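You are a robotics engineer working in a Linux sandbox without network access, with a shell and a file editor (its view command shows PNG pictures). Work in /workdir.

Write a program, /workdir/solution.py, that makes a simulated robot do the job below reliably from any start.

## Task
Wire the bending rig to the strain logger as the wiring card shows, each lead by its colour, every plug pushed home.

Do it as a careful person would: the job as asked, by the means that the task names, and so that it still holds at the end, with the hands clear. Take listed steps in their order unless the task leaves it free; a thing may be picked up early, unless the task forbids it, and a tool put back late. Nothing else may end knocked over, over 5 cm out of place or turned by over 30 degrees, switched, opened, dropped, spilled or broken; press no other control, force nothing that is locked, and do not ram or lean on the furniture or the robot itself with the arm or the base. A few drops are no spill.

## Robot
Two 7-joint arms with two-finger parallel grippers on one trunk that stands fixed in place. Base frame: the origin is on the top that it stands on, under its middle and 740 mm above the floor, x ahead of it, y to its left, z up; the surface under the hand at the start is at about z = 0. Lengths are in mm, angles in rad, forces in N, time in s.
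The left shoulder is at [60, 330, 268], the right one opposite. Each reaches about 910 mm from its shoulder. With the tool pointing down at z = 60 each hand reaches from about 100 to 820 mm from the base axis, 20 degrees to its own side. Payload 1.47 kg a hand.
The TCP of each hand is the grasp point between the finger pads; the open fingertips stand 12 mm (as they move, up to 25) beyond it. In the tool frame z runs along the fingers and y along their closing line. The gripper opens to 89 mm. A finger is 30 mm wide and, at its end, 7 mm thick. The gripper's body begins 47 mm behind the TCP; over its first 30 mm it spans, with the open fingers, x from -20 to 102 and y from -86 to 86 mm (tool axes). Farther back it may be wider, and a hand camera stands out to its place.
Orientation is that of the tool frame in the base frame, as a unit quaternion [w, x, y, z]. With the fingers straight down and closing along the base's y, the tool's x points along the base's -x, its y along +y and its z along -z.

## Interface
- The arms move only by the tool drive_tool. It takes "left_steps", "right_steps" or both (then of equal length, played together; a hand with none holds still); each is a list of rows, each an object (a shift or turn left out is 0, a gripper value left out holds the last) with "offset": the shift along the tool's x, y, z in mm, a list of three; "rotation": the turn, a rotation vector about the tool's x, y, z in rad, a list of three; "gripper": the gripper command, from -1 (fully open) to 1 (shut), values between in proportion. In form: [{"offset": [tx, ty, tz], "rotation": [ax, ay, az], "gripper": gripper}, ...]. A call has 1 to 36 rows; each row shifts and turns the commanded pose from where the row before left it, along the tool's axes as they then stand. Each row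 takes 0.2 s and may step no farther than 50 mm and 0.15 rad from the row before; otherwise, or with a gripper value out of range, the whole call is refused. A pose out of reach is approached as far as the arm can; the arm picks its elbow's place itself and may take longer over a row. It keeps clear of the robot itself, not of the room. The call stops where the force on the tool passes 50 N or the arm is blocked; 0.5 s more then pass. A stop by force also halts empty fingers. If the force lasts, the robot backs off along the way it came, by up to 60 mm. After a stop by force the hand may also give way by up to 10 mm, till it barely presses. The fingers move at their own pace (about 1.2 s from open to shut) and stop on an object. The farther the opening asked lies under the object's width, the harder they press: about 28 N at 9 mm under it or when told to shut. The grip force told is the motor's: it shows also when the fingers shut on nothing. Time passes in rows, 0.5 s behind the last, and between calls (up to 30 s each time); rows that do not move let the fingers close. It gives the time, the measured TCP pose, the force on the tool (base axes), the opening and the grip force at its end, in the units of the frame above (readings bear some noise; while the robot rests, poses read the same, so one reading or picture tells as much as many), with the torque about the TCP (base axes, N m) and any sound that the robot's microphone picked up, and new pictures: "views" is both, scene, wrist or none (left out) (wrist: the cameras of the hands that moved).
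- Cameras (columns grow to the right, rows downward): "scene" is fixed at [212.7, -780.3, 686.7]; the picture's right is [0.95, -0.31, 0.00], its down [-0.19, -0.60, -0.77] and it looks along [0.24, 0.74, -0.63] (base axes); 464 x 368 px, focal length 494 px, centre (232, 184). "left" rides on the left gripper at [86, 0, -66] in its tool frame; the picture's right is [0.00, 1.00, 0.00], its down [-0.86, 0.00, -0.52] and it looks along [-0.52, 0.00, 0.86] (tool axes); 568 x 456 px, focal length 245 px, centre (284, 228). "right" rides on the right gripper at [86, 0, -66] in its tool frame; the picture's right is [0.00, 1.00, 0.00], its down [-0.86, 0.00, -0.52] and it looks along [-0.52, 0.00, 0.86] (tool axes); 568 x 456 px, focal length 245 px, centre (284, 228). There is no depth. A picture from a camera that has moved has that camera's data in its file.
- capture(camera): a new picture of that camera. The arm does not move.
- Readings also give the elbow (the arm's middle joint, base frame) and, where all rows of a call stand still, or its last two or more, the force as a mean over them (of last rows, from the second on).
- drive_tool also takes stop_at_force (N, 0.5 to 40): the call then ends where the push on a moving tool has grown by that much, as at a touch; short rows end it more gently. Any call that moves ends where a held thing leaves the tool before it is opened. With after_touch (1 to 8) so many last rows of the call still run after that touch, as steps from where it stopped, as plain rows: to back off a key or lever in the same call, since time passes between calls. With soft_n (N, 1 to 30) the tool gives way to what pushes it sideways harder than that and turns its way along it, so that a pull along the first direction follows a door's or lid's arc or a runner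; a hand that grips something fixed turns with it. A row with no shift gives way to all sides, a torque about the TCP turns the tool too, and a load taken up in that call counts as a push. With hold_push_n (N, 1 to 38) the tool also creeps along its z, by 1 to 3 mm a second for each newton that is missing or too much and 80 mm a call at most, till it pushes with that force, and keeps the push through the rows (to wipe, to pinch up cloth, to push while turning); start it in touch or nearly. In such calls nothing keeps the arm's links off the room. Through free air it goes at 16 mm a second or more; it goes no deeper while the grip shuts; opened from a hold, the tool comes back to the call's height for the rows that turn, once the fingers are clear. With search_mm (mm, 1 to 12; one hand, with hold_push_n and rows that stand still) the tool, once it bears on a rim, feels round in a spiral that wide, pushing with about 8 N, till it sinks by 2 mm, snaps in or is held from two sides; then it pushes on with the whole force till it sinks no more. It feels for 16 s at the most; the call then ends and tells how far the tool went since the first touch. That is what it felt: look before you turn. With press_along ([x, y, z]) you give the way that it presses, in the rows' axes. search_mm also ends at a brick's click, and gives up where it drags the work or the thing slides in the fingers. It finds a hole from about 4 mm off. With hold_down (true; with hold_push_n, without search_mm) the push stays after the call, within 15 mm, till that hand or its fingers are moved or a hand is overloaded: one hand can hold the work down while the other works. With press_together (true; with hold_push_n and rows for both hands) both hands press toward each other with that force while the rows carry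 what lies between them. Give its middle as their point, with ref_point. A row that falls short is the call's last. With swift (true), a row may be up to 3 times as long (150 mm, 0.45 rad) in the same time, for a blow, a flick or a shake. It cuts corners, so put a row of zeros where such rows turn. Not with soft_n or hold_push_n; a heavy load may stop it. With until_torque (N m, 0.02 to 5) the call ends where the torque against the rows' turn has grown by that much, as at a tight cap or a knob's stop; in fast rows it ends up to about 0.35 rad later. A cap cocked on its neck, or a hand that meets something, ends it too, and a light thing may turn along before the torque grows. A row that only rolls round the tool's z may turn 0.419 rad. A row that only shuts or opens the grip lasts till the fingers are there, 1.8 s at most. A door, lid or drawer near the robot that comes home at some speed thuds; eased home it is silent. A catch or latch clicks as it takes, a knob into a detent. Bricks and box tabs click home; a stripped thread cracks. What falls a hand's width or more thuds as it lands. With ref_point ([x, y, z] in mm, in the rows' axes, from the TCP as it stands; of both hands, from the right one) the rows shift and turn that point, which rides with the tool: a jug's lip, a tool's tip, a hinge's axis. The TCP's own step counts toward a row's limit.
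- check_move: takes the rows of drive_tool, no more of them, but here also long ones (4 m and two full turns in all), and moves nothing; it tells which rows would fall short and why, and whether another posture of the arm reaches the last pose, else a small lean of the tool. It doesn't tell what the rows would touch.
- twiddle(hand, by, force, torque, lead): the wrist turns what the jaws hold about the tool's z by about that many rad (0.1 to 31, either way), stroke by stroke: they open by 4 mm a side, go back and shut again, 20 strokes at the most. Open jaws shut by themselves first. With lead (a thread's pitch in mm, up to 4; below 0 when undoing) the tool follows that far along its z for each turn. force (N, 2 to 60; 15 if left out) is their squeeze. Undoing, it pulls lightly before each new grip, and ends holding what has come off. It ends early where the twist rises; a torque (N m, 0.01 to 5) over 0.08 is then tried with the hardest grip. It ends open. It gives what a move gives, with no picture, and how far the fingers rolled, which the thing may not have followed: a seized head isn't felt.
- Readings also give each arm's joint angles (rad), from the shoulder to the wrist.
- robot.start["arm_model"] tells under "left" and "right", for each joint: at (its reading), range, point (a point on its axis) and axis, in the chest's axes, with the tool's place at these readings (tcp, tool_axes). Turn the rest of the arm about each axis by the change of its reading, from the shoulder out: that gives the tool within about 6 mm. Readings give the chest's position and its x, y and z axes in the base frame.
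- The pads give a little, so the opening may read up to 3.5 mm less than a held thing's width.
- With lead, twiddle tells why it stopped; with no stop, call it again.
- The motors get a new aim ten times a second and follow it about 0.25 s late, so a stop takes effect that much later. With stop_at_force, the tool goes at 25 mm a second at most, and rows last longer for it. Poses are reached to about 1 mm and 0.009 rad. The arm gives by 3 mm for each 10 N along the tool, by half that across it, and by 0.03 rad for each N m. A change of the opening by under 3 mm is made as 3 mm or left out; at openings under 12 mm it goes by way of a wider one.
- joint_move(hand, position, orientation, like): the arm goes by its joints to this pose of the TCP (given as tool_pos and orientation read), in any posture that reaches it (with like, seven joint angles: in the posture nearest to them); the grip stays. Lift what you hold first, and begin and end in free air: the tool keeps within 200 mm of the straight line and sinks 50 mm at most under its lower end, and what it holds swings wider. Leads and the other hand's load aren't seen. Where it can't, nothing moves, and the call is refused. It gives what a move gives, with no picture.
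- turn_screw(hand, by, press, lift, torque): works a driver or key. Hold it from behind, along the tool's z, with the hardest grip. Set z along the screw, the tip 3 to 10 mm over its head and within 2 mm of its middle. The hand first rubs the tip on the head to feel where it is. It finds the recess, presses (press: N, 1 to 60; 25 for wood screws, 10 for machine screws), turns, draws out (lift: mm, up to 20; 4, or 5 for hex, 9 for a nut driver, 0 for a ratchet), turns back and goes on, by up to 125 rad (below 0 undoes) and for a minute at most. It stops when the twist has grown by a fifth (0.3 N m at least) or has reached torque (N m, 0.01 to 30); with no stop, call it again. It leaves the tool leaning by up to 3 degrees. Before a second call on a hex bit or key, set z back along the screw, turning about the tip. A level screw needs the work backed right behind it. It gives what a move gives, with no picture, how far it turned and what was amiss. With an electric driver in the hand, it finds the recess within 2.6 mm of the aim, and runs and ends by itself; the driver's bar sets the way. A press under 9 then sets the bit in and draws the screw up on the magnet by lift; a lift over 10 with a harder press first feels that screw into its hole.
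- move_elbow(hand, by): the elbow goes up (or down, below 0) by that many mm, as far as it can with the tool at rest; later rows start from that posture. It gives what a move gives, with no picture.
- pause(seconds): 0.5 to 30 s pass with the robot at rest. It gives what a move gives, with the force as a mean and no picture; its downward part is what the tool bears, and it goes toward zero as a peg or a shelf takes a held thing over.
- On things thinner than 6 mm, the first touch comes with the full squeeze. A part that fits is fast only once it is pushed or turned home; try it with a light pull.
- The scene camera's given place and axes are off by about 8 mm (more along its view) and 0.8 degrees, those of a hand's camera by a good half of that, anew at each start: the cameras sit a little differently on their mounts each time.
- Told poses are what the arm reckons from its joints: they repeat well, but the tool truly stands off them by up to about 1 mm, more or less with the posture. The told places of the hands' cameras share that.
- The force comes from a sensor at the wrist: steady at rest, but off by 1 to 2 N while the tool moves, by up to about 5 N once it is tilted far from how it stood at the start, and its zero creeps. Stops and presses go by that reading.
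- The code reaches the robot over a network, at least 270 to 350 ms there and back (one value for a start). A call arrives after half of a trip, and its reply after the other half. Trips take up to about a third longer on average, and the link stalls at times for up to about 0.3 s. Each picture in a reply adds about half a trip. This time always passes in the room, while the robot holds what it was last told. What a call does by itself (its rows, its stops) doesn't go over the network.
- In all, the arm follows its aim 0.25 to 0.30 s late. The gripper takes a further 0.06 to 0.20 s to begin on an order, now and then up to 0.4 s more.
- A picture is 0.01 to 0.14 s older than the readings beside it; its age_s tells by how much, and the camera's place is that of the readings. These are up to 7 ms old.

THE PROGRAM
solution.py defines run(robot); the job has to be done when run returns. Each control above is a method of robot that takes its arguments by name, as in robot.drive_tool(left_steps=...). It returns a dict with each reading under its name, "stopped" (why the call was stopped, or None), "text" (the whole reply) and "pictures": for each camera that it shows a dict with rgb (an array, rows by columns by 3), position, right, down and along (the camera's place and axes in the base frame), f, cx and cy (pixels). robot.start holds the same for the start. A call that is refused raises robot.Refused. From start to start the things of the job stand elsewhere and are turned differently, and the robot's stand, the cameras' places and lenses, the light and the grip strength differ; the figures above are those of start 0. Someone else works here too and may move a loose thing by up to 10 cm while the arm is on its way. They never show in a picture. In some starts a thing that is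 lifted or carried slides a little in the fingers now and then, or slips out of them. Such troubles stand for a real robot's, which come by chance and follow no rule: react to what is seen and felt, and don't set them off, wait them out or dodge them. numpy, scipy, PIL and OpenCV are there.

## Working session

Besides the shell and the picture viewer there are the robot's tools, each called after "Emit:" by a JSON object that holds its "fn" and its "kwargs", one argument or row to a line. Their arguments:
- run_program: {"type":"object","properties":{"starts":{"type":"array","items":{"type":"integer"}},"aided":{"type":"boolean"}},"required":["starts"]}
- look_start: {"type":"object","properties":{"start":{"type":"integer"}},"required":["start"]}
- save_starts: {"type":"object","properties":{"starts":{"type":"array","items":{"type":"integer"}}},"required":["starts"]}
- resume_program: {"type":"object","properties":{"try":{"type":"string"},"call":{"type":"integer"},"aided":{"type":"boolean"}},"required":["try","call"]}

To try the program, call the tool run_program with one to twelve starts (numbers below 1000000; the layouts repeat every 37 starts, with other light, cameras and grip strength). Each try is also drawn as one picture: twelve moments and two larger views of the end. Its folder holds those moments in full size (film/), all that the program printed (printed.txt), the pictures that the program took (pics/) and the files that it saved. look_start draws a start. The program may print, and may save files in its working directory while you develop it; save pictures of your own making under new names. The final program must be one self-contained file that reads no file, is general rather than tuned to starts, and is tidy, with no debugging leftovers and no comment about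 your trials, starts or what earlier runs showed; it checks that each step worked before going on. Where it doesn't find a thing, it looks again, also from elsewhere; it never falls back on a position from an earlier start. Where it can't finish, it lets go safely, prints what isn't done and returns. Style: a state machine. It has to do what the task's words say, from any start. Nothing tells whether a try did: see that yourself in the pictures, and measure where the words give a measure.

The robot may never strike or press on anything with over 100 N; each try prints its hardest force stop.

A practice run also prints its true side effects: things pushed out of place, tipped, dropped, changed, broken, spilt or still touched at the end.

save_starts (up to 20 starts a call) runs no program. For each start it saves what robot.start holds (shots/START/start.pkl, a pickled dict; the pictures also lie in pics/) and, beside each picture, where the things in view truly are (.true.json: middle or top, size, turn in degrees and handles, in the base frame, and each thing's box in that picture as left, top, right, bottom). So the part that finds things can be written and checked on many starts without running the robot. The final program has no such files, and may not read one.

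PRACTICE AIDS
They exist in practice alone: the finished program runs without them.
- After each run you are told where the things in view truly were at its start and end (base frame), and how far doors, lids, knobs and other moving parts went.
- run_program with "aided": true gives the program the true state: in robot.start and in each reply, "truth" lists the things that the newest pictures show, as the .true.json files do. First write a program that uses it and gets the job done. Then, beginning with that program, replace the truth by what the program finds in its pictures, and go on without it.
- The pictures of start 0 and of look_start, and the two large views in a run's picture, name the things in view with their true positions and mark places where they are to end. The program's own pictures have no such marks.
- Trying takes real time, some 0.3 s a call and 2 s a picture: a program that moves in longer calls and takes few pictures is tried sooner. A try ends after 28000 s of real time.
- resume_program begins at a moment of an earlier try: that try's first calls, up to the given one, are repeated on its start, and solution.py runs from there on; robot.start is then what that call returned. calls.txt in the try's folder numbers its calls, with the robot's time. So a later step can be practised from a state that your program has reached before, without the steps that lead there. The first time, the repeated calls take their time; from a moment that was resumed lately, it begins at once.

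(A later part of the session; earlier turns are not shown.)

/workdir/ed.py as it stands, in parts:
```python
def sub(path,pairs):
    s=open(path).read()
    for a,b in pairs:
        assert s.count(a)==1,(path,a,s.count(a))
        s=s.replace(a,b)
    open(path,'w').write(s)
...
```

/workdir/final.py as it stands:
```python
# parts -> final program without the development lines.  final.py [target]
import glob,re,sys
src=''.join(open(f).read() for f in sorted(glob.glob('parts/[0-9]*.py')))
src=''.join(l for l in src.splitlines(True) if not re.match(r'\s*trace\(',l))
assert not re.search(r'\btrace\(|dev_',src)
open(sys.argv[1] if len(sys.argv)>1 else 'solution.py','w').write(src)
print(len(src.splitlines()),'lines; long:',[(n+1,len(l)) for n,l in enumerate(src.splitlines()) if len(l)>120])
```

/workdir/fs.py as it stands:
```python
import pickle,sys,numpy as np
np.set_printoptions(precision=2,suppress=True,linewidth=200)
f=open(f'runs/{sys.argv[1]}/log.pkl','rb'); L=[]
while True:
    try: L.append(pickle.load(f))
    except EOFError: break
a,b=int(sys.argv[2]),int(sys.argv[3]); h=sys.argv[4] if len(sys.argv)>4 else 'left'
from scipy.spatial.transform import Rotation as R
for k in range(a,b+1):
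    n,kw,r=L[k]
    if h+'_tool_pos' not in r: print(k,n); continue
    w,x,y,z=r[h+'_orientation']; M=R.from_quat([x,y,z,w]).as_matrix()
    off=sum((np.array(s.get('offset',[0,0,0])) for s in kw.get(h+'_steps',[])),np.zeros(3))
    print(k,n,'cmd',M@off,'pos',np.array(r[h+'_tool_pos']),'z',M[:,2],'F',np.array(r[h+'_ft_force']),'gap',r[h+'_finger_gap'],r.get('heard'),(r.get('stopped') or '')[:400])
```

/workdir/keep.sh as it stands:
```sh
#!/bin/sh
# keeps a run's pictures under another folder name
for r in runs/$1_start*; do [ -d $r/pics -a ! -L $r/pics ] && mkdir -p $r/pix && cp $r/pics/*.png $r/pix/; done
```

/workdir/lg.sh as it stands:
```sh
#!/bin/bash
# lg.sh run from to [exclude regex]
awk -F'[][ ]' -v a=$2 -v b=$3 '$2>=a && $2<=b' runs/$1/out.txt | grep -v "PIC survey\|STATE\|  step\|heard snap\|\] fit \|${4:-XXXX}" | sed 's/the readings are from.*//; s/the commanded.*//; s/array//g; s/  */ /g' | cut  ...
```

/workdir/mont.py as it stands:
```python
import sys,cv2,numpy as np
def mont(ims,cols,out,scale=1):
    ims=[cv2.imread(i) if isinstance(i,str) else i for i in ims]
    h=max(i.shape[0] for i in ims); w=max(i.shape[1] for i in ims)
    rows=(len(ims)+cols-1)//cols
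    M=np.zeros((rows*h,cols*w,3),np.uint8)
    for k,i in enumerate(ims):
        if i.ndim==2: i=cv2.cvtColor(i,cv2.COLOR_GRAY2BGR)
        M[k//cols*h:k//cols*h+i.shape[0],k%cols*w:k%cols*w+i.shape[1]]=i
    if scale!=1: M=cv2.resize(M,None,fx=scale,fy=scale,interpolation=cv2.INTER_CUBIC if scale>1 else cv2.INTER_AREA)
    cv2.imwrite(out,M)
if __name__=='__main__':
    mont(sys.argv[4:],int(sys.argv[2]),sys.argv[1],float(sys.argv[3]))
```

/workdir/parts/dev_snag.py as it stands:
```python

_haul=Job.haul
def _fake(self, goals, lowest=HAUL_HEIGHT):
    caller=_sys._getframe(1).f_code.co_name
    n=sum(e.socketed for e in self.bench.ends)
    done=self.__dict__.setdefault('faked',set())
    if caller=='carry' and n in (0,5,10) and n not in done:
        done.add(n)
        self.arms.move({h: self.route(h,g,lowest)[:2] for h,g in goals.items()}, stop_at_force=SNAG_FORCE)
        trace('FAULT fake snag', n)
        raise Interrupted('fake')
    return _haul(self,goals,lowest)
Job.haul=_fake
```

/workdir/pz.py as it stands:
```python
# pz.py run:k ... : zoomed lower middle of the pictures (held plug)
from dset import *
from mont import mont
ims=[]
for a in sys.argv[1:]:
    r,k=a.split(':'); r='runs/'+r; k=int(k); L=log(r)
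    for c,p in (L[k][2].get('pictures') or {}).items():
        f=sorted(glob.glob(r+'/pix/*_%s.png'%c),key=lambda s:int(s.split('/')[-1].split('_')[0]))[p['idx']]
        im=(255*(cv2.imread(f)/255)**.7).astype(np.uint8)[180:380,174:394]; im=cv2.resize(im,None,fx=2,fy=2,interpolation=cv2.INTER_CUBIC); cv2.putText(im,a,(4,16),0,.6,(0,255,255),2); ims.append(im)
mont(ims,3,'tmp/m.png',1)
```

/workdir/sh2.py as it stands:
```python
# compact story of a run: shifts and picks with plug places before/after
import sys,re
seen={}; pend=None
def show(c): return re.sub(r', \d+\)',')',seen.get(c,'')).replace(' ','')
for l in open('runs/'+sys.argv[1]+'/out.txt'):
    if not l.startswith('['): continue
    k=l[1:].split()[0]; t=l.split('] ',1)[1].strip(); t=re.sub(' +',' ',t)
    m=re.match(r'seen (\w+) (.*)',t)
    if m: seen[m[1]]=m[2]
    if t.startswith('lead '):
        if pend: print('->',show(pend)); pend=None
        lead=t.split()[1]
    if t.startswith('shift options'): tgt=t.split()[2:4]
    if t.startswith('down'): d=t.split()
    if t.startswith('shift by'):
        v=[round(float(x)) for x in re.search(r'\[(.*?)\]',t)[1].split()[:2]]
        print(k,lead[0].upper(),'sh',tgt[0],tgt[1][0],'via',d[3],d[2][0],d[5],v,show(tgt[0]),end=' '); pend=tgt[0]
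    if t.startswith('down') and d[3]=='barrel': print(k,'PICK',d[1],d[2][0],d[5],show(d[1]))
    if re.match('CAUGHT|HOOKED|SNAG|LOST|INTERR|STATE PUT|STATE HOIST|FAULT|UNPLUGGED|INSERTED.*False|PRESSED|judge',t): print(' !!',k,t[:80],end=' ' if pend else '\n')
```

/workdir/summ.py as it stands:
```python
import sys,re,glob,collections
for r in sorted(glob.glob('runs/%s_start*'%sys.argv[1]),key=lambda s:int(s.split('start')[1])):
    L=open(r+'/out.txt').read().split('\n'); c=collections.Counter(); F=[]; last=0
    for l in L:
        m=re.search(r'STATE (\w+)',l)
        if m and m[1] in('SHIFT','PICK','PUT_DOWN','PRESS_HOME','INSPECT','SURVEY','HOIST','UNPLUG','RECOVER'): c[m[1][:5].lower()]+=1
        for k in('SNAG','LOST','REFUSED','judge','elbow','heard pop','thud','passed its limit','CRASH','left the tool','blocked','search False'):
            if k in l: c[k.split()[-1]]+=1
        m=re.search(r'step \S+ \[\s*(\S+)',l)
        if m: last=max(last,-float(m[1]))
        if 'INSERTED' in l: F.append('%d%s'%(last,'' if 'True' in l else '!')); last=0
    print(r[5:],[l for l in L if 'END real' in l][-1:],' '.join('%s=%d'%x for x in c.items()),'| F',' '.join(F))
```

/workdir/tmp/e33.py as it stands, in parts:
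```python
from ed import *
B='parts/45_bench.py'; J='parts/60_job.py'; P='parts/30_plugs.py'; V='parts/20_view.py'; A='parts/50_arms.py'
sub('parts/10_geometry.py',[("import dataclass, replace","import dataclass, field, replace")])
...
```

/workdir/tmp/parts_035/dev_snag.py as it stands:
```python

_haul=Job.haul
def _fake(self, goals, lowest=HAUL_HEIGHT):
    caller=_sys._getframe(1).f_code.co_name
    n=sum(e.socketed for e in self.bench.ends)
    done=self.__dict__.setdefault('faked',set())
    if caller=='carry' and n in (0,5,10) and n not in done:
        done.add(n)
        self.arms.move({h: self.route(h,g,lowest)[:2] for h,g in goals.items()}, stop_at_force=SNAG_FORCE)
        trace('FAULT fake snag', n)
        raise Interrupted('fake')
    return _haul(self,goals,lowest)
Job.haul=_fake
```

```bash
cd /workdir && ./keep.sh 035; python3 summ.py 035; for s in 3707 3708; do echo == $s; python3 sh2.py 035_start$s | cut -c1-150; done; grep -h "passed its limit" -B3 runs/035_start3720/out.txt | cut -c1-150
```

```text
035_start3707 ['[1033 2253] END real 4909 cpu 105'] surve=19 elbow=2 shift=9 pick=9 SNAG=3 hoist=3 press=6 unplu=1 inspe=1 | F 12 24! 15! 19 27! 25! 24! 29! 16 18 17! 20 14
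035_start3708 ['[754 1580] END real 3235 cpu 90'] surve=20 shift=10 pick=9 SNAG=3 hoist=2 elbow=3 recov=1 put_d=1 inspe=1 | F 10 14 14 15 18 9 20 16 20 17 15 19
035_start3710 ['[787 1606] END real 3478 cpu 93'] surve=16 elbow=10 shift=6 pick=9 SNAG=3 recov=1 put_d=1 unplu=1 pop=1 hoist=2 press=3 inspe=1 | F 8 13 19 21 11 10 24! 16 22! 20 13 8 18!
035_start3714 ['[851 1769] END real 3810 cpu 82'] surve=16 shift=6 pick=9 SNAG=3 hoist=3 press=7 elbow=2 unplu=1 inspe=1 | F 16 26! 21 24! 25! 21! 24! 16! 25! 14 9 19 16!
035_start3717 ['[672 1373] END real 3056 cpu 60'] surve=13 shift=3 elbow=2 pick=9 SNAG=3 hoist=2 recov=1 put_d=1 press=2 inspe=1 | F 19 12 17 16 15 13 13 22! 25 16 11 22!
035_start3720 ['[797 1764] END real 3427 cpu 92'] surve=19 shift=9 elbow=8 pick=9 SNAG=3 hoist=3 limit=1 unplu=1 pop=1 press=2 inspe=1 | F 20 6 21 20 10 25! 8 20 9 22! 10 18 10
== 3707
70 Y sh yellow l via ends r 1.01 [-105, -76] [(480,197,69),(395,-320,-96)] -> [(455,100,73),(290,-399,-97)]
92 Y sh yellow l via ends l 1.66 [-58, 26] [(455,100,73),(290,-399,-97)] -> [(398,129,84),(294,-384,-106)]
114 Y sh white r via cord r 3.48 [-210, 0] [(494,415,77),(370,-99,-101)] -> [(403,336,29),(318,-77,-82)]
138 Y sh white r via ends r 2.04 [-40, -18] [(403,336,29),(318,-77,-82)] -> [(402,340,24),(278,-95,-85)]
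161 Y sh green l via ends l 1.0 [-42, 73] [(404,185,43),(267,-304,-94)] -> [(365,263,55),(272,-249,-96)]
178 PICK yellow l 0.0 [(349,110,43),(294,-378,-108)]
184 PICK yellow r 0.0 [(349,110,43),(294,-378,-108)]
 !! 193 FAULT fake snag 0
 !! 193 SNAG [array([-0.4, -0.4, -0.2]), array([ 0.3, -0.3, 0.2])] [array([378.5, 159.4,
 !! 198 STATE HOIST
224 Y sh white r via ends r 1.47 [-14, -42] [(400,349,23),(284,-33,-48)] -> [(399,351,27),(271,-76,-53)]
241 PICK yellow l 0.0 [(167,-12,60),(307,-414,-117)]
247 PICK yellow r 0.0 [(167,-12,60),(307,-414,-117)]
 !! 282 INSERTED yellow right False [-5.1 -0.3 -1.1]
 !! 299 PRESSED yellow right True 12.66
319 W sh blue r via ends r 1.45 [-192, -85] [(318,366,87),(337,-52,-178)] -> [(319,319,95),(145,-138,-156)]
342 W sh white r via ends l 3.61 [5, -44] [(401,348,34),(279,-51,-61)] -> [(397,333,34),(287,-91,-59)]
360 PICK white r 0.59 [(397,333,34),(287,-91,-59)]
366 PICK white l 0.0 [(397,333,34),(287,-91,-59)]
 !! 534 INSERTED white right False [-0.3 -2.5 -3.1]
 !! 566 PRESSED white right True 7.33
580 PICK blue r 0.09 [(309,298,94),(160,-147,-154)]
586 PICK blue l 0.0 [(309,298,94),(160,-147,-154)]
 !! 611 INSERTED blue right False [-6.7 1.2 -2.1]
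 !! 615 FAULT fake snag 5
 !! 615 SNAG [array([-0.6, -0.2, 0.1])] [array([430.3, 189.3, 109.8])]
 !! 639 UNPLUGGED blue right 13.5
 !! 639 STATE HOIST
659 PICK blue l 0.0 [(183,-16,63),(296,-409,-74)]
665 PICK blue r 0.0 [(183,-16,63),(296,-409,-74)]
 !! 689 INSERTED blue left False [-5. -0.7 -4.2]
 !! 708 INSERTED blue right False [-6.3 0.8 -0.8]
 !! 723 PRESSED blue left True 18.45
 !! 745 PRESSED blue right True 25.26
759 PICK green l 0.0 [(370,260,66),(272,-251,-94)]
765 PICK green r 0.0 [(370,260,66),(272,-251,-94)]
 !! 789 INSERTED green left False [-3.3 -0.2 -5. ]
 !! 818 PRESSED green left True 13.5
832 PICK red l 0.0 [(273,391,86),(255,-130,-81)]
838 PICK red r 0.0 [(273,391,86),(255,-130,-81)]
 !! 881 INSERTED red right False [-4.6 3.5 -4.9]
 !! 899 PRESSED red right True 15.0
920 O sh orange r via ends l 1.0 [32, 99] [(280,246,85),(160,-265,-98)] -> [(313,346,85),(186,-164,-105)]
937 PICK orange l 0.0 [(313,346,85),(186,-164,-105)]
943 PICK orange r 0.0 [(313,346,85),(186,-164,-105)]
 !! 952 FAULT fake snag 10
 !! 952 SNAG [array([-0.2, 0.3, 0.1]), array([ 0.1, -0.5, -0.1])] [array([373.6, 211.6, 
 !! 957 STATE HOIST
976 PICK orange l 0.0 [(185,-10,165),(291,-409,-86)]
982 PICK orange r 0.0 [(185,-10,165),(291,-409,-86)]
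== 3708
73 W sh white r via ends l 1.0 [-154, 171] [(392,265,88),(430,-246,-60)] -> [(238,439,97),(423,-56,-68)]
96 W sh white r via ends r 1.77 [-43, -9] [(238,439,97),(423,-56,-68)] -> [(238,440,99),(380,-65,-76)]
119 W sh yellow l via ends l 1.16 [-31, 14] [(430,85,87),(360,-435,-90)] -> [(399,99,87),(359,-424,-97)]
140 W sh white r via cord r 2.27 [-43, -9] [(238,441,99),(381,-66,-76)] -> [(230,437,106),(341,-75,-78)]
157 PICK white l 0.0 [(230,437,106),(341,-75,-78)]
163 PICK white r 0.0 [(230,437,106),(341,-75,-78)]
 !! 172 FAULT fake snag 0
 !! 172 SNAG [array([ 0.1, -0.1, -0.2]), array([-0.2, 0.2, -0.3])] [array([322.6, 230.9,
 !! 177 STATE HOIST
203 W sh white r via ends r 1.23 [24, 0] [(187,-5,161),(264,-421,-65)] -> [(186,-6,164),(287,-422,-62)]
220 PICK white l 0.0 [(186,-6,164),(287,-422,-62)]
226 PICK white r 0.0 [(186,-6,164),(287,-422,-62)]
277 PICK yellow l 0.0 [(399,99,87),(359,-424,-96)]
283 PICK yellow r 0.0 [(399,99,87),(359,-424,-96)]
336 PICK orange r 0.1 [(343,299,80),(259,-220,-98)]
342 PICK orange l 0.0 [(343,299,80),(259,-220,-98)]
 !! 370 FAULT fake snag 5
 !! 370 SNAG [array([ 0.6, -0.4, -0.8])] [array([406.2, 12.2, 110.2])]
 !! 371 INTERRUPTED stopped in row 11 (left hand): the force on the tool changed by as m
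 !! 372 STATE PUT_DOWN
393 O sh blue r via ends r 1.81 [-23, -25] [(310,215,74),(336,-270,-119)] -> [(310,215,83),(313,-297,-115)]
409 PICK orange l 0.0 [(133,61,149)]
445 G sh green l via ends l 1.48 [-44, 0] [(322,100,84),(227,-418,-101)] -> [(281,101,91),(228,-417,-103)]
468 G sh green l via ends l 1.1 [-2, -24] [(281,101,91),(228,-417,-103)] -> [(278,76,98),(222,-434,-107)]
490 G sh green l via ends l 1.06 [16, -18] [(278,76,98),(222,-434,-107)] -> [(296,60,99),(218,-447,-111)]
507 PICK green l 2.18 [(296,60,99),(218,-447,-111)]
513 PICK green r 0.0 [(296,60,99),(218,-447,-111)]
571 PICK blue l 1.17 [(298,220,98),(323,-304,-97)]
577 PICK blue r 0.0 [(298,220,98),(323,-304,-97)]
633 PICK red r 0.0 [(298,312,82),(208,-206,-97)]
639 PICK red l 0.0 [(298,312,82),(208,-206,-97)]
 !! 648 FAULT fake snag 10
 !! 648 SNAG [array([-0.2, 0.4, 0.2]), array([ 0.7, 0.6, -0.6])] [array([ 304.6, -137.4,
 !! 653 STATE HOIST
679 R sh red r via ends r 1.0 [-7, -23] [(274,417,63),(182,2,-159)] -> [(273,418,63),(175,-20,-158)]
696 PICK red l 0.0 [(273,418,63),(175,-20,-158)]
702 PICK red r 0.0 [(273,418,63),(175,-20,-158)]
[188 422]   step 0.41 [-6.8 -0.2 -0.9]
[189 424]   step 2.73 [-6.7 -4.2 -7.1]
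[190 426] heard snap
[190 426] STOP stopped in row 3 (left hand): the force on the tool passed its limit at 50 N (the readings are from after the stop); the commanded
```

```bash
cd /workdir && grep -h "INTERRUPTED" runs/035_*/out.txt | cut -c1-120; W=170 ./lg.sh 035_start3708 340 378; python3 fs.py 035_start3708 344 345; python3 fs.py 035_start3708 370 372; echo; W=200 ./lg.sh 035_start3707 366 570 RIM
```

```text
[371 770] INTERRUPTED stopped in row 11 (left hand): the force on the tool changed by as much as was asked; the commande
[131 232] INTERRUPTED stopped in row 7 (right hand): the force on the tool changed by as much as was asked; the commande
[132 233] INTERRUPTED stopped in row 2 (right hand): the force on the tool changed by as much as was asked; the commande
[367 737] INTERRUPTED stopped in row 11 (right hand): the force on the tool changed by as much as was asked; the command
[340 700] PIC close orange left [(([-0.5, 0.3]), 0, 88)]
[342 708] down orange left barrel cost 0.0 touched True off [ 0.5 0.2 -0.3] [ 0.1 -0.1 0.6]
[344 711] gap 14.0 [ 0.6 0. -0.2] 27.0
[349 716] tilt orange right 10.0 [10. 15. 5.]
[350 716] tilt orange left 5.0 [ 5. 10. 15.]
[352 729] PIC held orange right track True [0.2 0.2 0. ] hold [-6.7 0. 20.7] seen [-6.7 -0.2 20.8] 2.67 0.56 gap 14.0 
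[355 736] feel (0, 0) 12.27 [-0.2 0.1 -0.3]
[366 752] INSERTED orange right True [-2.7 -0.3 -6.6]
[370 760] FAULT fake snag 5
[370 760] SNAG [([ 0.6, -0.4, -0.8])] [([406.2, 12.2, 110.2])]
[371 770] INTERRUPTED stopped in row 11 (left hand): the force on the tool changed by as much as was asked; 
344 drive_tool cmd [0. 0. 0.] pos [341.7 291.   27. ] z [ 0.01  0.07 -1.  ] F [ 0.6  0.  -0.2] gap 14.0 None 
345 drive_tool cmd [0. 0. 7.] pos [341.4 291.   33.8] z [ 0.01  0.07 -1.  ] F [ 0.7 -0.1 -0.6] gap 14.0 None 
370 drive_tool cmd [-0.07 -0.02 -0.1 ] pos [406.2  12.2 110.2] z [ 0.07 -0.09 -0.99] F [ 0.6 -0.4 -0.8] gap 14.0 None 
371 drive_tool cmd [-160.3   208.48  -68.49] pos [360.5 216.5  57.8] z [ 0.06  0.04 -1.  ] F [ 1.6 -6.  -0.6] gap 14.0 None stopped in row 11 (left hand): the force on the tool changed by as much as was asked; the commanded pose now lies on the row's line, as far along as the tool got
372 drive_tool cmd [0. 0. 0.] pos [359.7 215.8  57.4] z [ 0.05  0.05 -1.  ] F [ 1.5 -5.7 -0.5] gap 14.0 None 

[366 850] down white left barrel cost 0.0 touched True off [-0.1 -0.4 0. ] [ 0. -0.3 0.3]
[368 853] gap 14.1 [-0.1 -0.4 0.1] 27.1
[373 859] tilt white right 0.0 [ 0. 5. 10.]
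[374 859] tilt white left 0.0 [ 0. -5. -10.]
[376 868] PIC held white right track True [0.5 0.2 0. ] hold [-7. -0. 23.7] seen [-5.3 0.4 22.9] -8.14 0.47 gap 14.1 
[379 876] feel (0, 0) 10.74 [-0.4 -0.2 -1.2]
[385 886] feel (0, 1.5) 11.14 [-0.6 -0.2 -0.3]
[391 896] feel (0, -1.5) 10.21 [-1.5 0. 1.4]
[398 908] feel (1.4, 0) 10.66 [-0.3 -0.7 0.2]
[405 919] feel (-1.4, 0) 9.85 [-0.4 0.7 -0.8]
[412 936] PIC held white right track True [ 1.2 -0.9 0. ] hold [-7. -0. 23.7] seen [-4.2 0.3 22.8] -4.64 0.56 gap 14.1 
[415 944] feel (0, 0) 8.59 [-0.4 0.2 0.3]
[421 954] feel (0, 1.5) 8.71 [-0.2 0.2 0.2]
[428 966] feel (0, -1.5) 8.74 [-0.6 0.1 0.2]
[434 977] feel (1.4, 0) 8.63 [-0.3 -0.1 0.5]
[441 989] feel (-1.4, 0) 8.64 [-0.2 0.3 0.4]
[448 1001] feel (0, 3) 8.58 [-0.3 0. 0.3]
[454 1012] feel (0, -3) 8.71 [-0.1 -0.2 -0.1]
[460 1023] feel (1.3, 1.7) 8.67 [-0.3 0. 0.3]
[466 1033] feel (-1.3, 1.7) 8.59 [-0.1 0. 0.4]
[473 1045] feel (1.3, -1.7) 8.58 [-0.3 0.1 0.2]
[479 1056] feel (-1.3, -1.7) 8.67 [0. 0.4 0. ]
[485 1066] PIC held white right track True [ 0. -0.1 0. ] hold [-7. -0. 23.7] seen [-6.9 -0.1 23.6] -0.26 0.5 gap 14.1 
[488 1073] feel (0, 0) 9.11 [-0.3 -0.2 0.3]
[495 1085] feel (0, 1.5) 8.99 [-0.3 -0.1 0.5]
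[502 1097] feel (0, -1.5) 8.97 [0. 0. 0.3]
[508 1108] feel (1.4, 0) 8.95 [-0.2 -0.1 0.1]
[515 1121] feel (-1.4, 0) 8.88 [0. 0.1 0.2]
[522 1133] feel (0, 3) 9.04 [-0.5 0.1 0.3]
[529 1146] feel (0, -3) 1.81 [-2.9 -2.2 -1.6]
[534 1154] INSERTED white right False [-0.3 -2.5 -3.1]
[538 1160] PIC held white left track True [-2.2 -0.4 0. ] hold [-7.4 0. 20.7] seen [-7.4 0.2 21.3] 3.11 0.51 gap 14.1 
[541 1167] feel (0, 0) 7.5 [-0.2 -0.6 0. ]
[550 1181] INSERTED white left True [-5.2 -1.1 -3.4]
[554 1187] PIC press white right 4.25
[561 1207] STEADY 55 [ 2.1 0.3 -1.4] [-7.6 9.7 26.7]
[566 1216] PRESSED white right True 7.33
```

```bash
cd /workdir && python3 pz.py 035_start3707:376 035_start3707:412 035_start3707:485; W=170 ./lg.sh 035_start3710 105 150; python3 fs.py 035_start3710 128 134 right | cut -c1-170; W=170 ./lg.sh 035_start3707 355 362
```

```text
[110 189] seen red [(108, 167, 99, 86), (190, -352, -81, 82)]
[110 189] seen orange [(199, 215, 92, 86), (226, -310, -87, 84)]
[110 189] seen yellow [(342, 331, 96, 85), (365, -190, -90, 82)]
[110 189] seen green [(332, 253, 91, 73), (330, -272, -92, 73)]
[110 189] seen blue [(387, 348, 89, 83), (295, -157, -79, 81)]
[110 189] seen white [(306, 255, 121, 87), (374, -255, -91, 70)]
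[110 189] lead yellow ybwgor
[112 189] choose yellow right ('right', 23, 0.1) 94.88
[112 189] choose yellow left ('left', 26, 0.0) 96.97
[114 195] PIC close yellow right [(([-0. , -1.3]), 1, 84)]
[116 203] down yellow right barrel cost 0.0 touched True off [-0.3 -0. -0.1] [ 0.3 -0.2 0.1]
[118 210] gap 14.8 [-0.1 -0.3 2.9] 28.0
[120 211] PIC close yellow left [(([0.5, 1. ]), 0, 87)]
[122 218] down yellow left barrel cost 0.0 touched True off [ 0.2 -0. 0.1] [ 0.1 -0.2 0. ]
[124 222] gap 13.6 [ 0.7 -0.2 1.7] 27.3
[129 227] tilt yellow right 0.0 [ 0. 5. 10.]
[130 227] tilt yellow left 0.0 [ 0. -5. -10.]
[131 232] INTERRUPTED stopped in row 7 (right hand): the force on the tool changed by as much as was asked; 
[131 232] SNAG [([ 0.5, -0.3, -0.1]), ([ 0. , 0.2, -0.1])] [([ 375.4, -162.2, 94. ]), ([362.9, 256.2, 94.3])]
[132 233] INTERRUPTED stopped in row 2 (right hand): the force on the tool changed by as much as was asked; 
[139 256] PIC held yellow left track True [-0.2 -0.2 0. ] hold [-6.9 0. 20.9] seen [-6.8 -0.2 21.2] 3.57 0.58 gap 13.6 
[142 264] feel (0, 0) 4.87 [ 0.3 -0.1 -0.2]
[147 271] INSERTED yellow left True [-2.7 -1. -2.7]
128 drive_tool cmd [-0.32 22.05 39.97] pos [ 364.2 -161.1   73.6] z [-0.   -0.07 -1.  ] F [-0.8 -0.2  0.2] gap 14.8 None 
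129 check_move
130 check_move
131 drive_tool cmd [14.22  2.67 23.89] pos [ 375.4 -162.2   94. ] z [ 0.04 -0.06 -1.  ] F [ 0.5 -0.3 -0.1] gap 14.4 None stopped in row 7 (right hand): the force on the t
132 drive_tool cmd [ -5.61 -22.2  -55.97] pos [ 375.1 -163.1   91.4] z [ 0.03 -0.06 -1.  ] F [ 4.2  1.4 -0.5] gap 14.4 None stopped in row 2 (right hand): the force on th
133 drive_tool cmd [-36.46  -1.08  -8.5 ] pos [ 339.2 -171.5   83. ] z [ 0.02 -0.07 -1.  ] F [ 0.5 -0.1 -0.4] gap 14.8 None 
134 drive_tool cmd [  0.  -0. -54.] pos [ 339.9 -171.3   30. ] z [ 0.02 -0.07 -1.  ] F [ 2.7 -0.6  0. ] gap 14.8 None stopped in row 16 (right hand): the force on the too
[356 823] choose white right ('right', 20, 1.66) 151.61
[356 823] choose white left ('left', 26, 0.0) 92.24
[358 830] PIC close white right [(([ 2.1, -4.4]), -4, 72)]
[360 838] down white right barrel cost 0.59 touched True off [0.4 0.6 3.3] [ 0.3 -0.4 1.6]
[362 841] gap 14.1 [ 0.5 -0.1 0.8] 30.1
```

View /workdir/tmp/m.png

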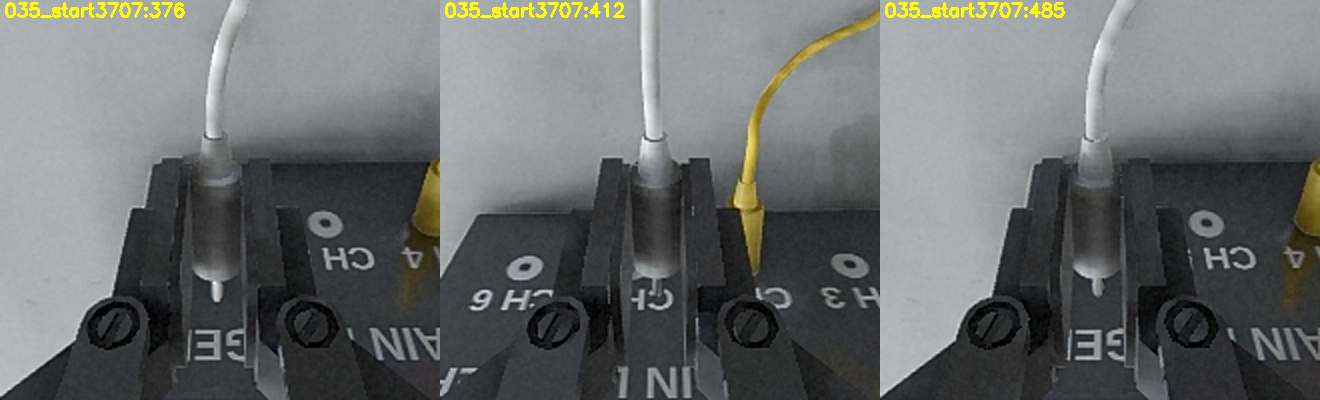

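```bash
cd /workdir && ls parts; mv parts/dev_snag.py tmp/; cat > parts/00_about.py <<'E'
"""Wires the bending rig to the strain logger as the wiring card shows.

The hand cameras find the two instruments and are calibrated on their sockets. The card is read by matching its
print with the labels over the sockets. Then, lead by lead, both plugs are found and taken, each is felt into its
socket and pushed till it snaps home. Plugs that lie badly are shifted first, and at the end every socket is
inspected. The class Job, at the foot of this file, is the state machine.
"""
E
python3 final.py; python3 lint.py solution.py; python3 -c "import solution"; grep -n "print(\|open(\|pickle\|truth" solution.py; grep -n "#" solution.py | grep -v "# ----" | cut -c1-150 | sed 's/  */ /g'; cp solution.py tmp/final_036.py
```

```text
10_geometry.py
20_view.py
30_plugs.py
40_card.py
45_bench.py
50_arms.py
60_job.py
dev_col.py
dev_collect.py
dev_ins.py
dev_ins2.py
dev_reach.py
dev_rec.py
dev_snag.py
dev_wig.py
2105 lines; long: []
undefined {}
unused []
unknown attr set()
2097:            print("Not done: no lead is plugged in, as the instruments or the wiring card could not be made out.")
2100:                print(f"Not done: the {end.colour} lead is not home in the {end.instrument.kind}'s "
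20:# Lengths are in mm, forces in N and angles in rad; deg() marks the exceptions.
29:FOOT_RADIUS = 72.0 # of the column under each shoulder
30:FINGERTIP = 25.2 # from the TCP to the tips of the nearly shut fingers
33:SOCKETS = 6 # in one level row on the front of each instrument
40:PLUG_RADIUS = 7.0 # a plug, measured from the middle of its barrel
46:LEAD_LENGTH = 530.0 # from the middle of one plug to that of the other
49:# Solid blocks of the instruments: (depth from, depth to, half width, height).
124: place: np.ndarray # x, y, yaw
125: labels: np.ndarray = None # pictures of the print over the sockets
460: moved.place = np.array(along_front(moved.place, 0)[1:]) # the rough fit may be one socket off
471:CORD_STRIDE = 6.0 # between the points of a traced cord
487: bleached = (red > 250) & (blue > 0.66 * green) # in full sun orange pales till it looks like yellow
705: outlined = rims.max() + np.abs(parts).mean() > 0.78 # a white plug in the shade is darker than the table
729:BAR_LENGTH = 203.0 # each row: the rig's label, a bar in the lead's colour, the logger's label
826:GRIP_LEAN = deg(4) # keeps the hand's body off the logger
827:GRIP_POINT = np.array([-7.0, 0.0, 20.0]) # where the barrel's middle sits in the fingers
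828:BOOT_GRIP_POINT = np.array([-32.5, 0.0, 18.0]) # the same, when they hold the boot behind it
838: hand: str # the one on the instrument's side
839: socketed: bool = False # its pin is in the socket
840: home: bool = False # and it is pushed all the way
841: plug: Plug = None # where it was last seen lying
842: presses: int = 0 # on its boot, since it was put in
843: bad_places: list = field(default_factory=list) # where it could not be taken
863: behind: float = 0.0 # how far along the lead from the plug's middle
864: taken: Plug = None # the plug in the tool frame, as it was when the fingers shut
865: plug: Plug = None # and as it is now believed to be
866: tilt: float = None # of the hand about the plug, at the socket
867: tries: int = 0 # to find the hole
929: self.missed = [] # grasps that did not work
930: self.order = () # the colours of the leads still to do
1346:# Viewpoints of a hand: x, y toward its own side, z, yaw toward its own side and lean in degrees.
1351:# The same, but x and y count from the middle of the instrument's front.
1354:# For the card: how far back and aside from over the logger, z and lean.
1357:# Where a pin feels for its hole: to the left of and above the place where the hole was seen.
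1363:HOIST_HEIGHT = 570.0 # a lead that is held this high hangs free
1365:EMPTY_GRIP = 1.2 # fingers that shut farther hold nothing
1366:ENTERED_GAP = 7.5 # a plug that shows less of its pin is in the hole
1367:HOME_GAP = 1.7 # a plug that shows more of its pin is not home
1368:SURE_SCORE = 0.63 # a plug that shows less clearly may be something else
1369:NO_GRASP_RISK = 10.0 # in the units of a grasp's cost: of a plug that can't be taken where it lies
1370:COVERED_RISK = 6.0 # and of one that will come under a finished lead
1371:MOST_SETBACKS = 20 # for each lead
1411: self.awkward = None # the end whose plug is to be shifted or unplugged
1412: self.shifts = Counter() # of each end since the last plug went in
1413: self.hoisted = None # the colour of the lead that was last laid out afresh
1637: end.plug = None # its lead is hoisted by the other plug
```

```bash
cd /workdir && cat > tmp/unusedlocals.py <<'E'
import ast,sys
t=ast.parse(open('solution.py').read())
for f in ast.walk(t):
    if isinstance(f,ast.FunctionDef):
        st={n.id for n in ast.walk(f) if isinstance(n,ast.Name) and isinstance(n.ctx,ast.Store)}|{a.arg for a in f.args.args}
        ld={n.id for n in ast.walk(f) if isinstance(n,ast.Name) and isinstance(n.ctx,ast.Load)}
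        u=st-ld-{'_','self'}
        if u: print(f.name,u)
E
python3 tmp/unusedlocals.py; grep -n "def hoist" -A18 solution.py; grep -n "def steady" -A18 solution.py; grep -n "def choose(self" -A30 solution.py
```

```text
put_down {'hand'}
2004:    def hoist(self):
2005-        """Lifts a lead by one plug till the other hangs clear of all that it lay among, and lays it out afresh."""
2006-        hand, grasp = next(iter(self.held.items()))
2007-        grasp.end, far = sorted(self.bench.lead(grasp.end.colour), key=lambda end: end.hand != hand)
2008-        self.setbacks[far.colour] += 2
2009-        self.hoisted, far.plug, side = far.colour, None, SIDE[hand]
2010-        self.shifts.clear()
2011-        spots = np.array([(x, -side * 50, PLUG_RADIUS) for x in range(140, 281, 10)])
2012-        x = spots[np.argmin(self.bench.place_costs(far, spots, np.full(len(spots), -side * np.pi / 2))
2013-                            + self.bench.dangers(far, spots)), 0]
2014-        top = viewpoint(hand, x, 50, HOIST_HEIGHT, 90, 0)
2015-        self.make_room(hand, [top])
2016-        with suppress(Interrupted):
2017-            self.haul({hand: top})
2018-        self.haul_to_free_place(grasp, np.array([290, side * 430, 0]))
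2019-        self.set_down(grasp)
2020-        return State.CARRY
2021-
2022-    def put_down(self):
1988:    def steady(self, hand, end):
1989-        """Holds the logger down near that end's socket. Returns the pose to withdraw to, or None."""
1990-        logger, side = end.instrument, SIDE[hand]
1991-        axes = tool_axes(logger.yaw + side * np.pi / 2, deg(-38))
1992-        for aside, depth in ((55, 65), (80, 75), (110, 85)):
1993-            left = np.clip(logger.socket_offset(end.socket) + side * aside, -125, 125)
1994-            pose = Pose.placing(np.array([-15, 0, FINGERTIP]), logger.point(depth, left, LOGGER_HEIGHT), axes)
1995-            near, clear = pose.shifted(15 * UP), pose.shifted(15 * UP - 90 * axes[:, 2])
1996-            way = [*self.route(hand, clear), near]
1997-            if self.arms.reaches(hand, [*way, pose]):
1998-                self.arms.move({hand: way}, 25, {hand: 25})
1999-                if self.arms.feel(hand, pose.shifted(-8 * UP), gently=20):
2000-                    self.arms.hold_down(hand, 25)
2001-                return clear
2002-        return None
2003-
2004-    def hoist(self):
2005-        """Lifts a lead by one plug till the other hangs clear of all that it lay among, and lays it out afresh."""
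2006-        hand, grasp = next(iter(self.held.items()))
1614:    def choose(self):
1615-        """Has plugs shifted that lie badly or would come under a finished lead; then takes the next lead."""
1616-        bench = self.bench
1617-        lying = [end for end in self.open_ends() if end.plug]
1618-        if not lying:
1619-            return State.INSPECT
1620-        bench.plan_order({end.colour: self.urgency(end.colour) for end in lying})
1621-        first = bench.order[0]
1622-        lying.sort(key=lambda end: (bench.order.index(end.colour), -bench.awkwardness(end)))
1623-        options = {end: self.first_in_reach(bench.barrel_grasps(end)) for end in lying if end.colour == first}
1624-        grasps = list(filter(None, options.values()))
1625-        for end, grasp in options.items():
1626-            if not grasp:
1627-                end.bad_places.append(end.plug.centre)
1628-            if self.shifts[end] < (4 if grasps else 9) and self.plan_shift(end, grasp.cost if grasp else NO_GRASP_RISK):
1629-                return State.SHIFT
1630-        untaken = [end for end in bench.lead(first) if not end.socketed and not options.get(end)]
1631-        if not grasps or any(not self.shifts[end] for end in untaken) and self.setbacks[first] < 3:
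1632-            return self.after_setback(first)
1633-        in_the_way = (end for end in lying[len(options):] if self.shifts[end] < 3 and bench.covered(end, first))
1634-        if not untaken and any(self.plan_shift(end, COVERED_RISK) for end in in_the_way):
1635-            return State.SHIFT
1636-        for end in untaken:
1637-            end.plug = None     # its lead is hoisted by the other plug
1638-        apart = sum(SIDE[grasp.hand] * grasp.pose.pos[1] for grasp in grasps)
1639-        self.chosen = grasps if apart > 280 and all(grasp.hand == grasp.end.hand for grasp in grasps) else grasps[:1]
1640-        return State.PICK
1641-
1642-    def after_setback(self, colour):
1643-        """A plug of that lead can't be had. It is sought again; then the other plug is drawn out to hoist it by."""
1644-        self.setbacks[colour] += 3
```

```bash
cd /workdir && python3 - <<'E'
from ed import *
sub('parts/60_job.py',[("""            hand, grasp = next(iter(self.held.items()))
            try:""","""            grasp = next(iter(self.held.values()))
            try:""")])
E
python3 final.py; python3 lint.py solution.py; python3 tmp/unusedlocals.py; python3 -c "import solution"; cp solution.py tmp/final_036.py; md5sum solution.py
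```

```text
2105 lines; long: []
undefined {}
unused []
unknown attr set()
76fc7f37167153649d69724a04a26bd5  solution.py
```

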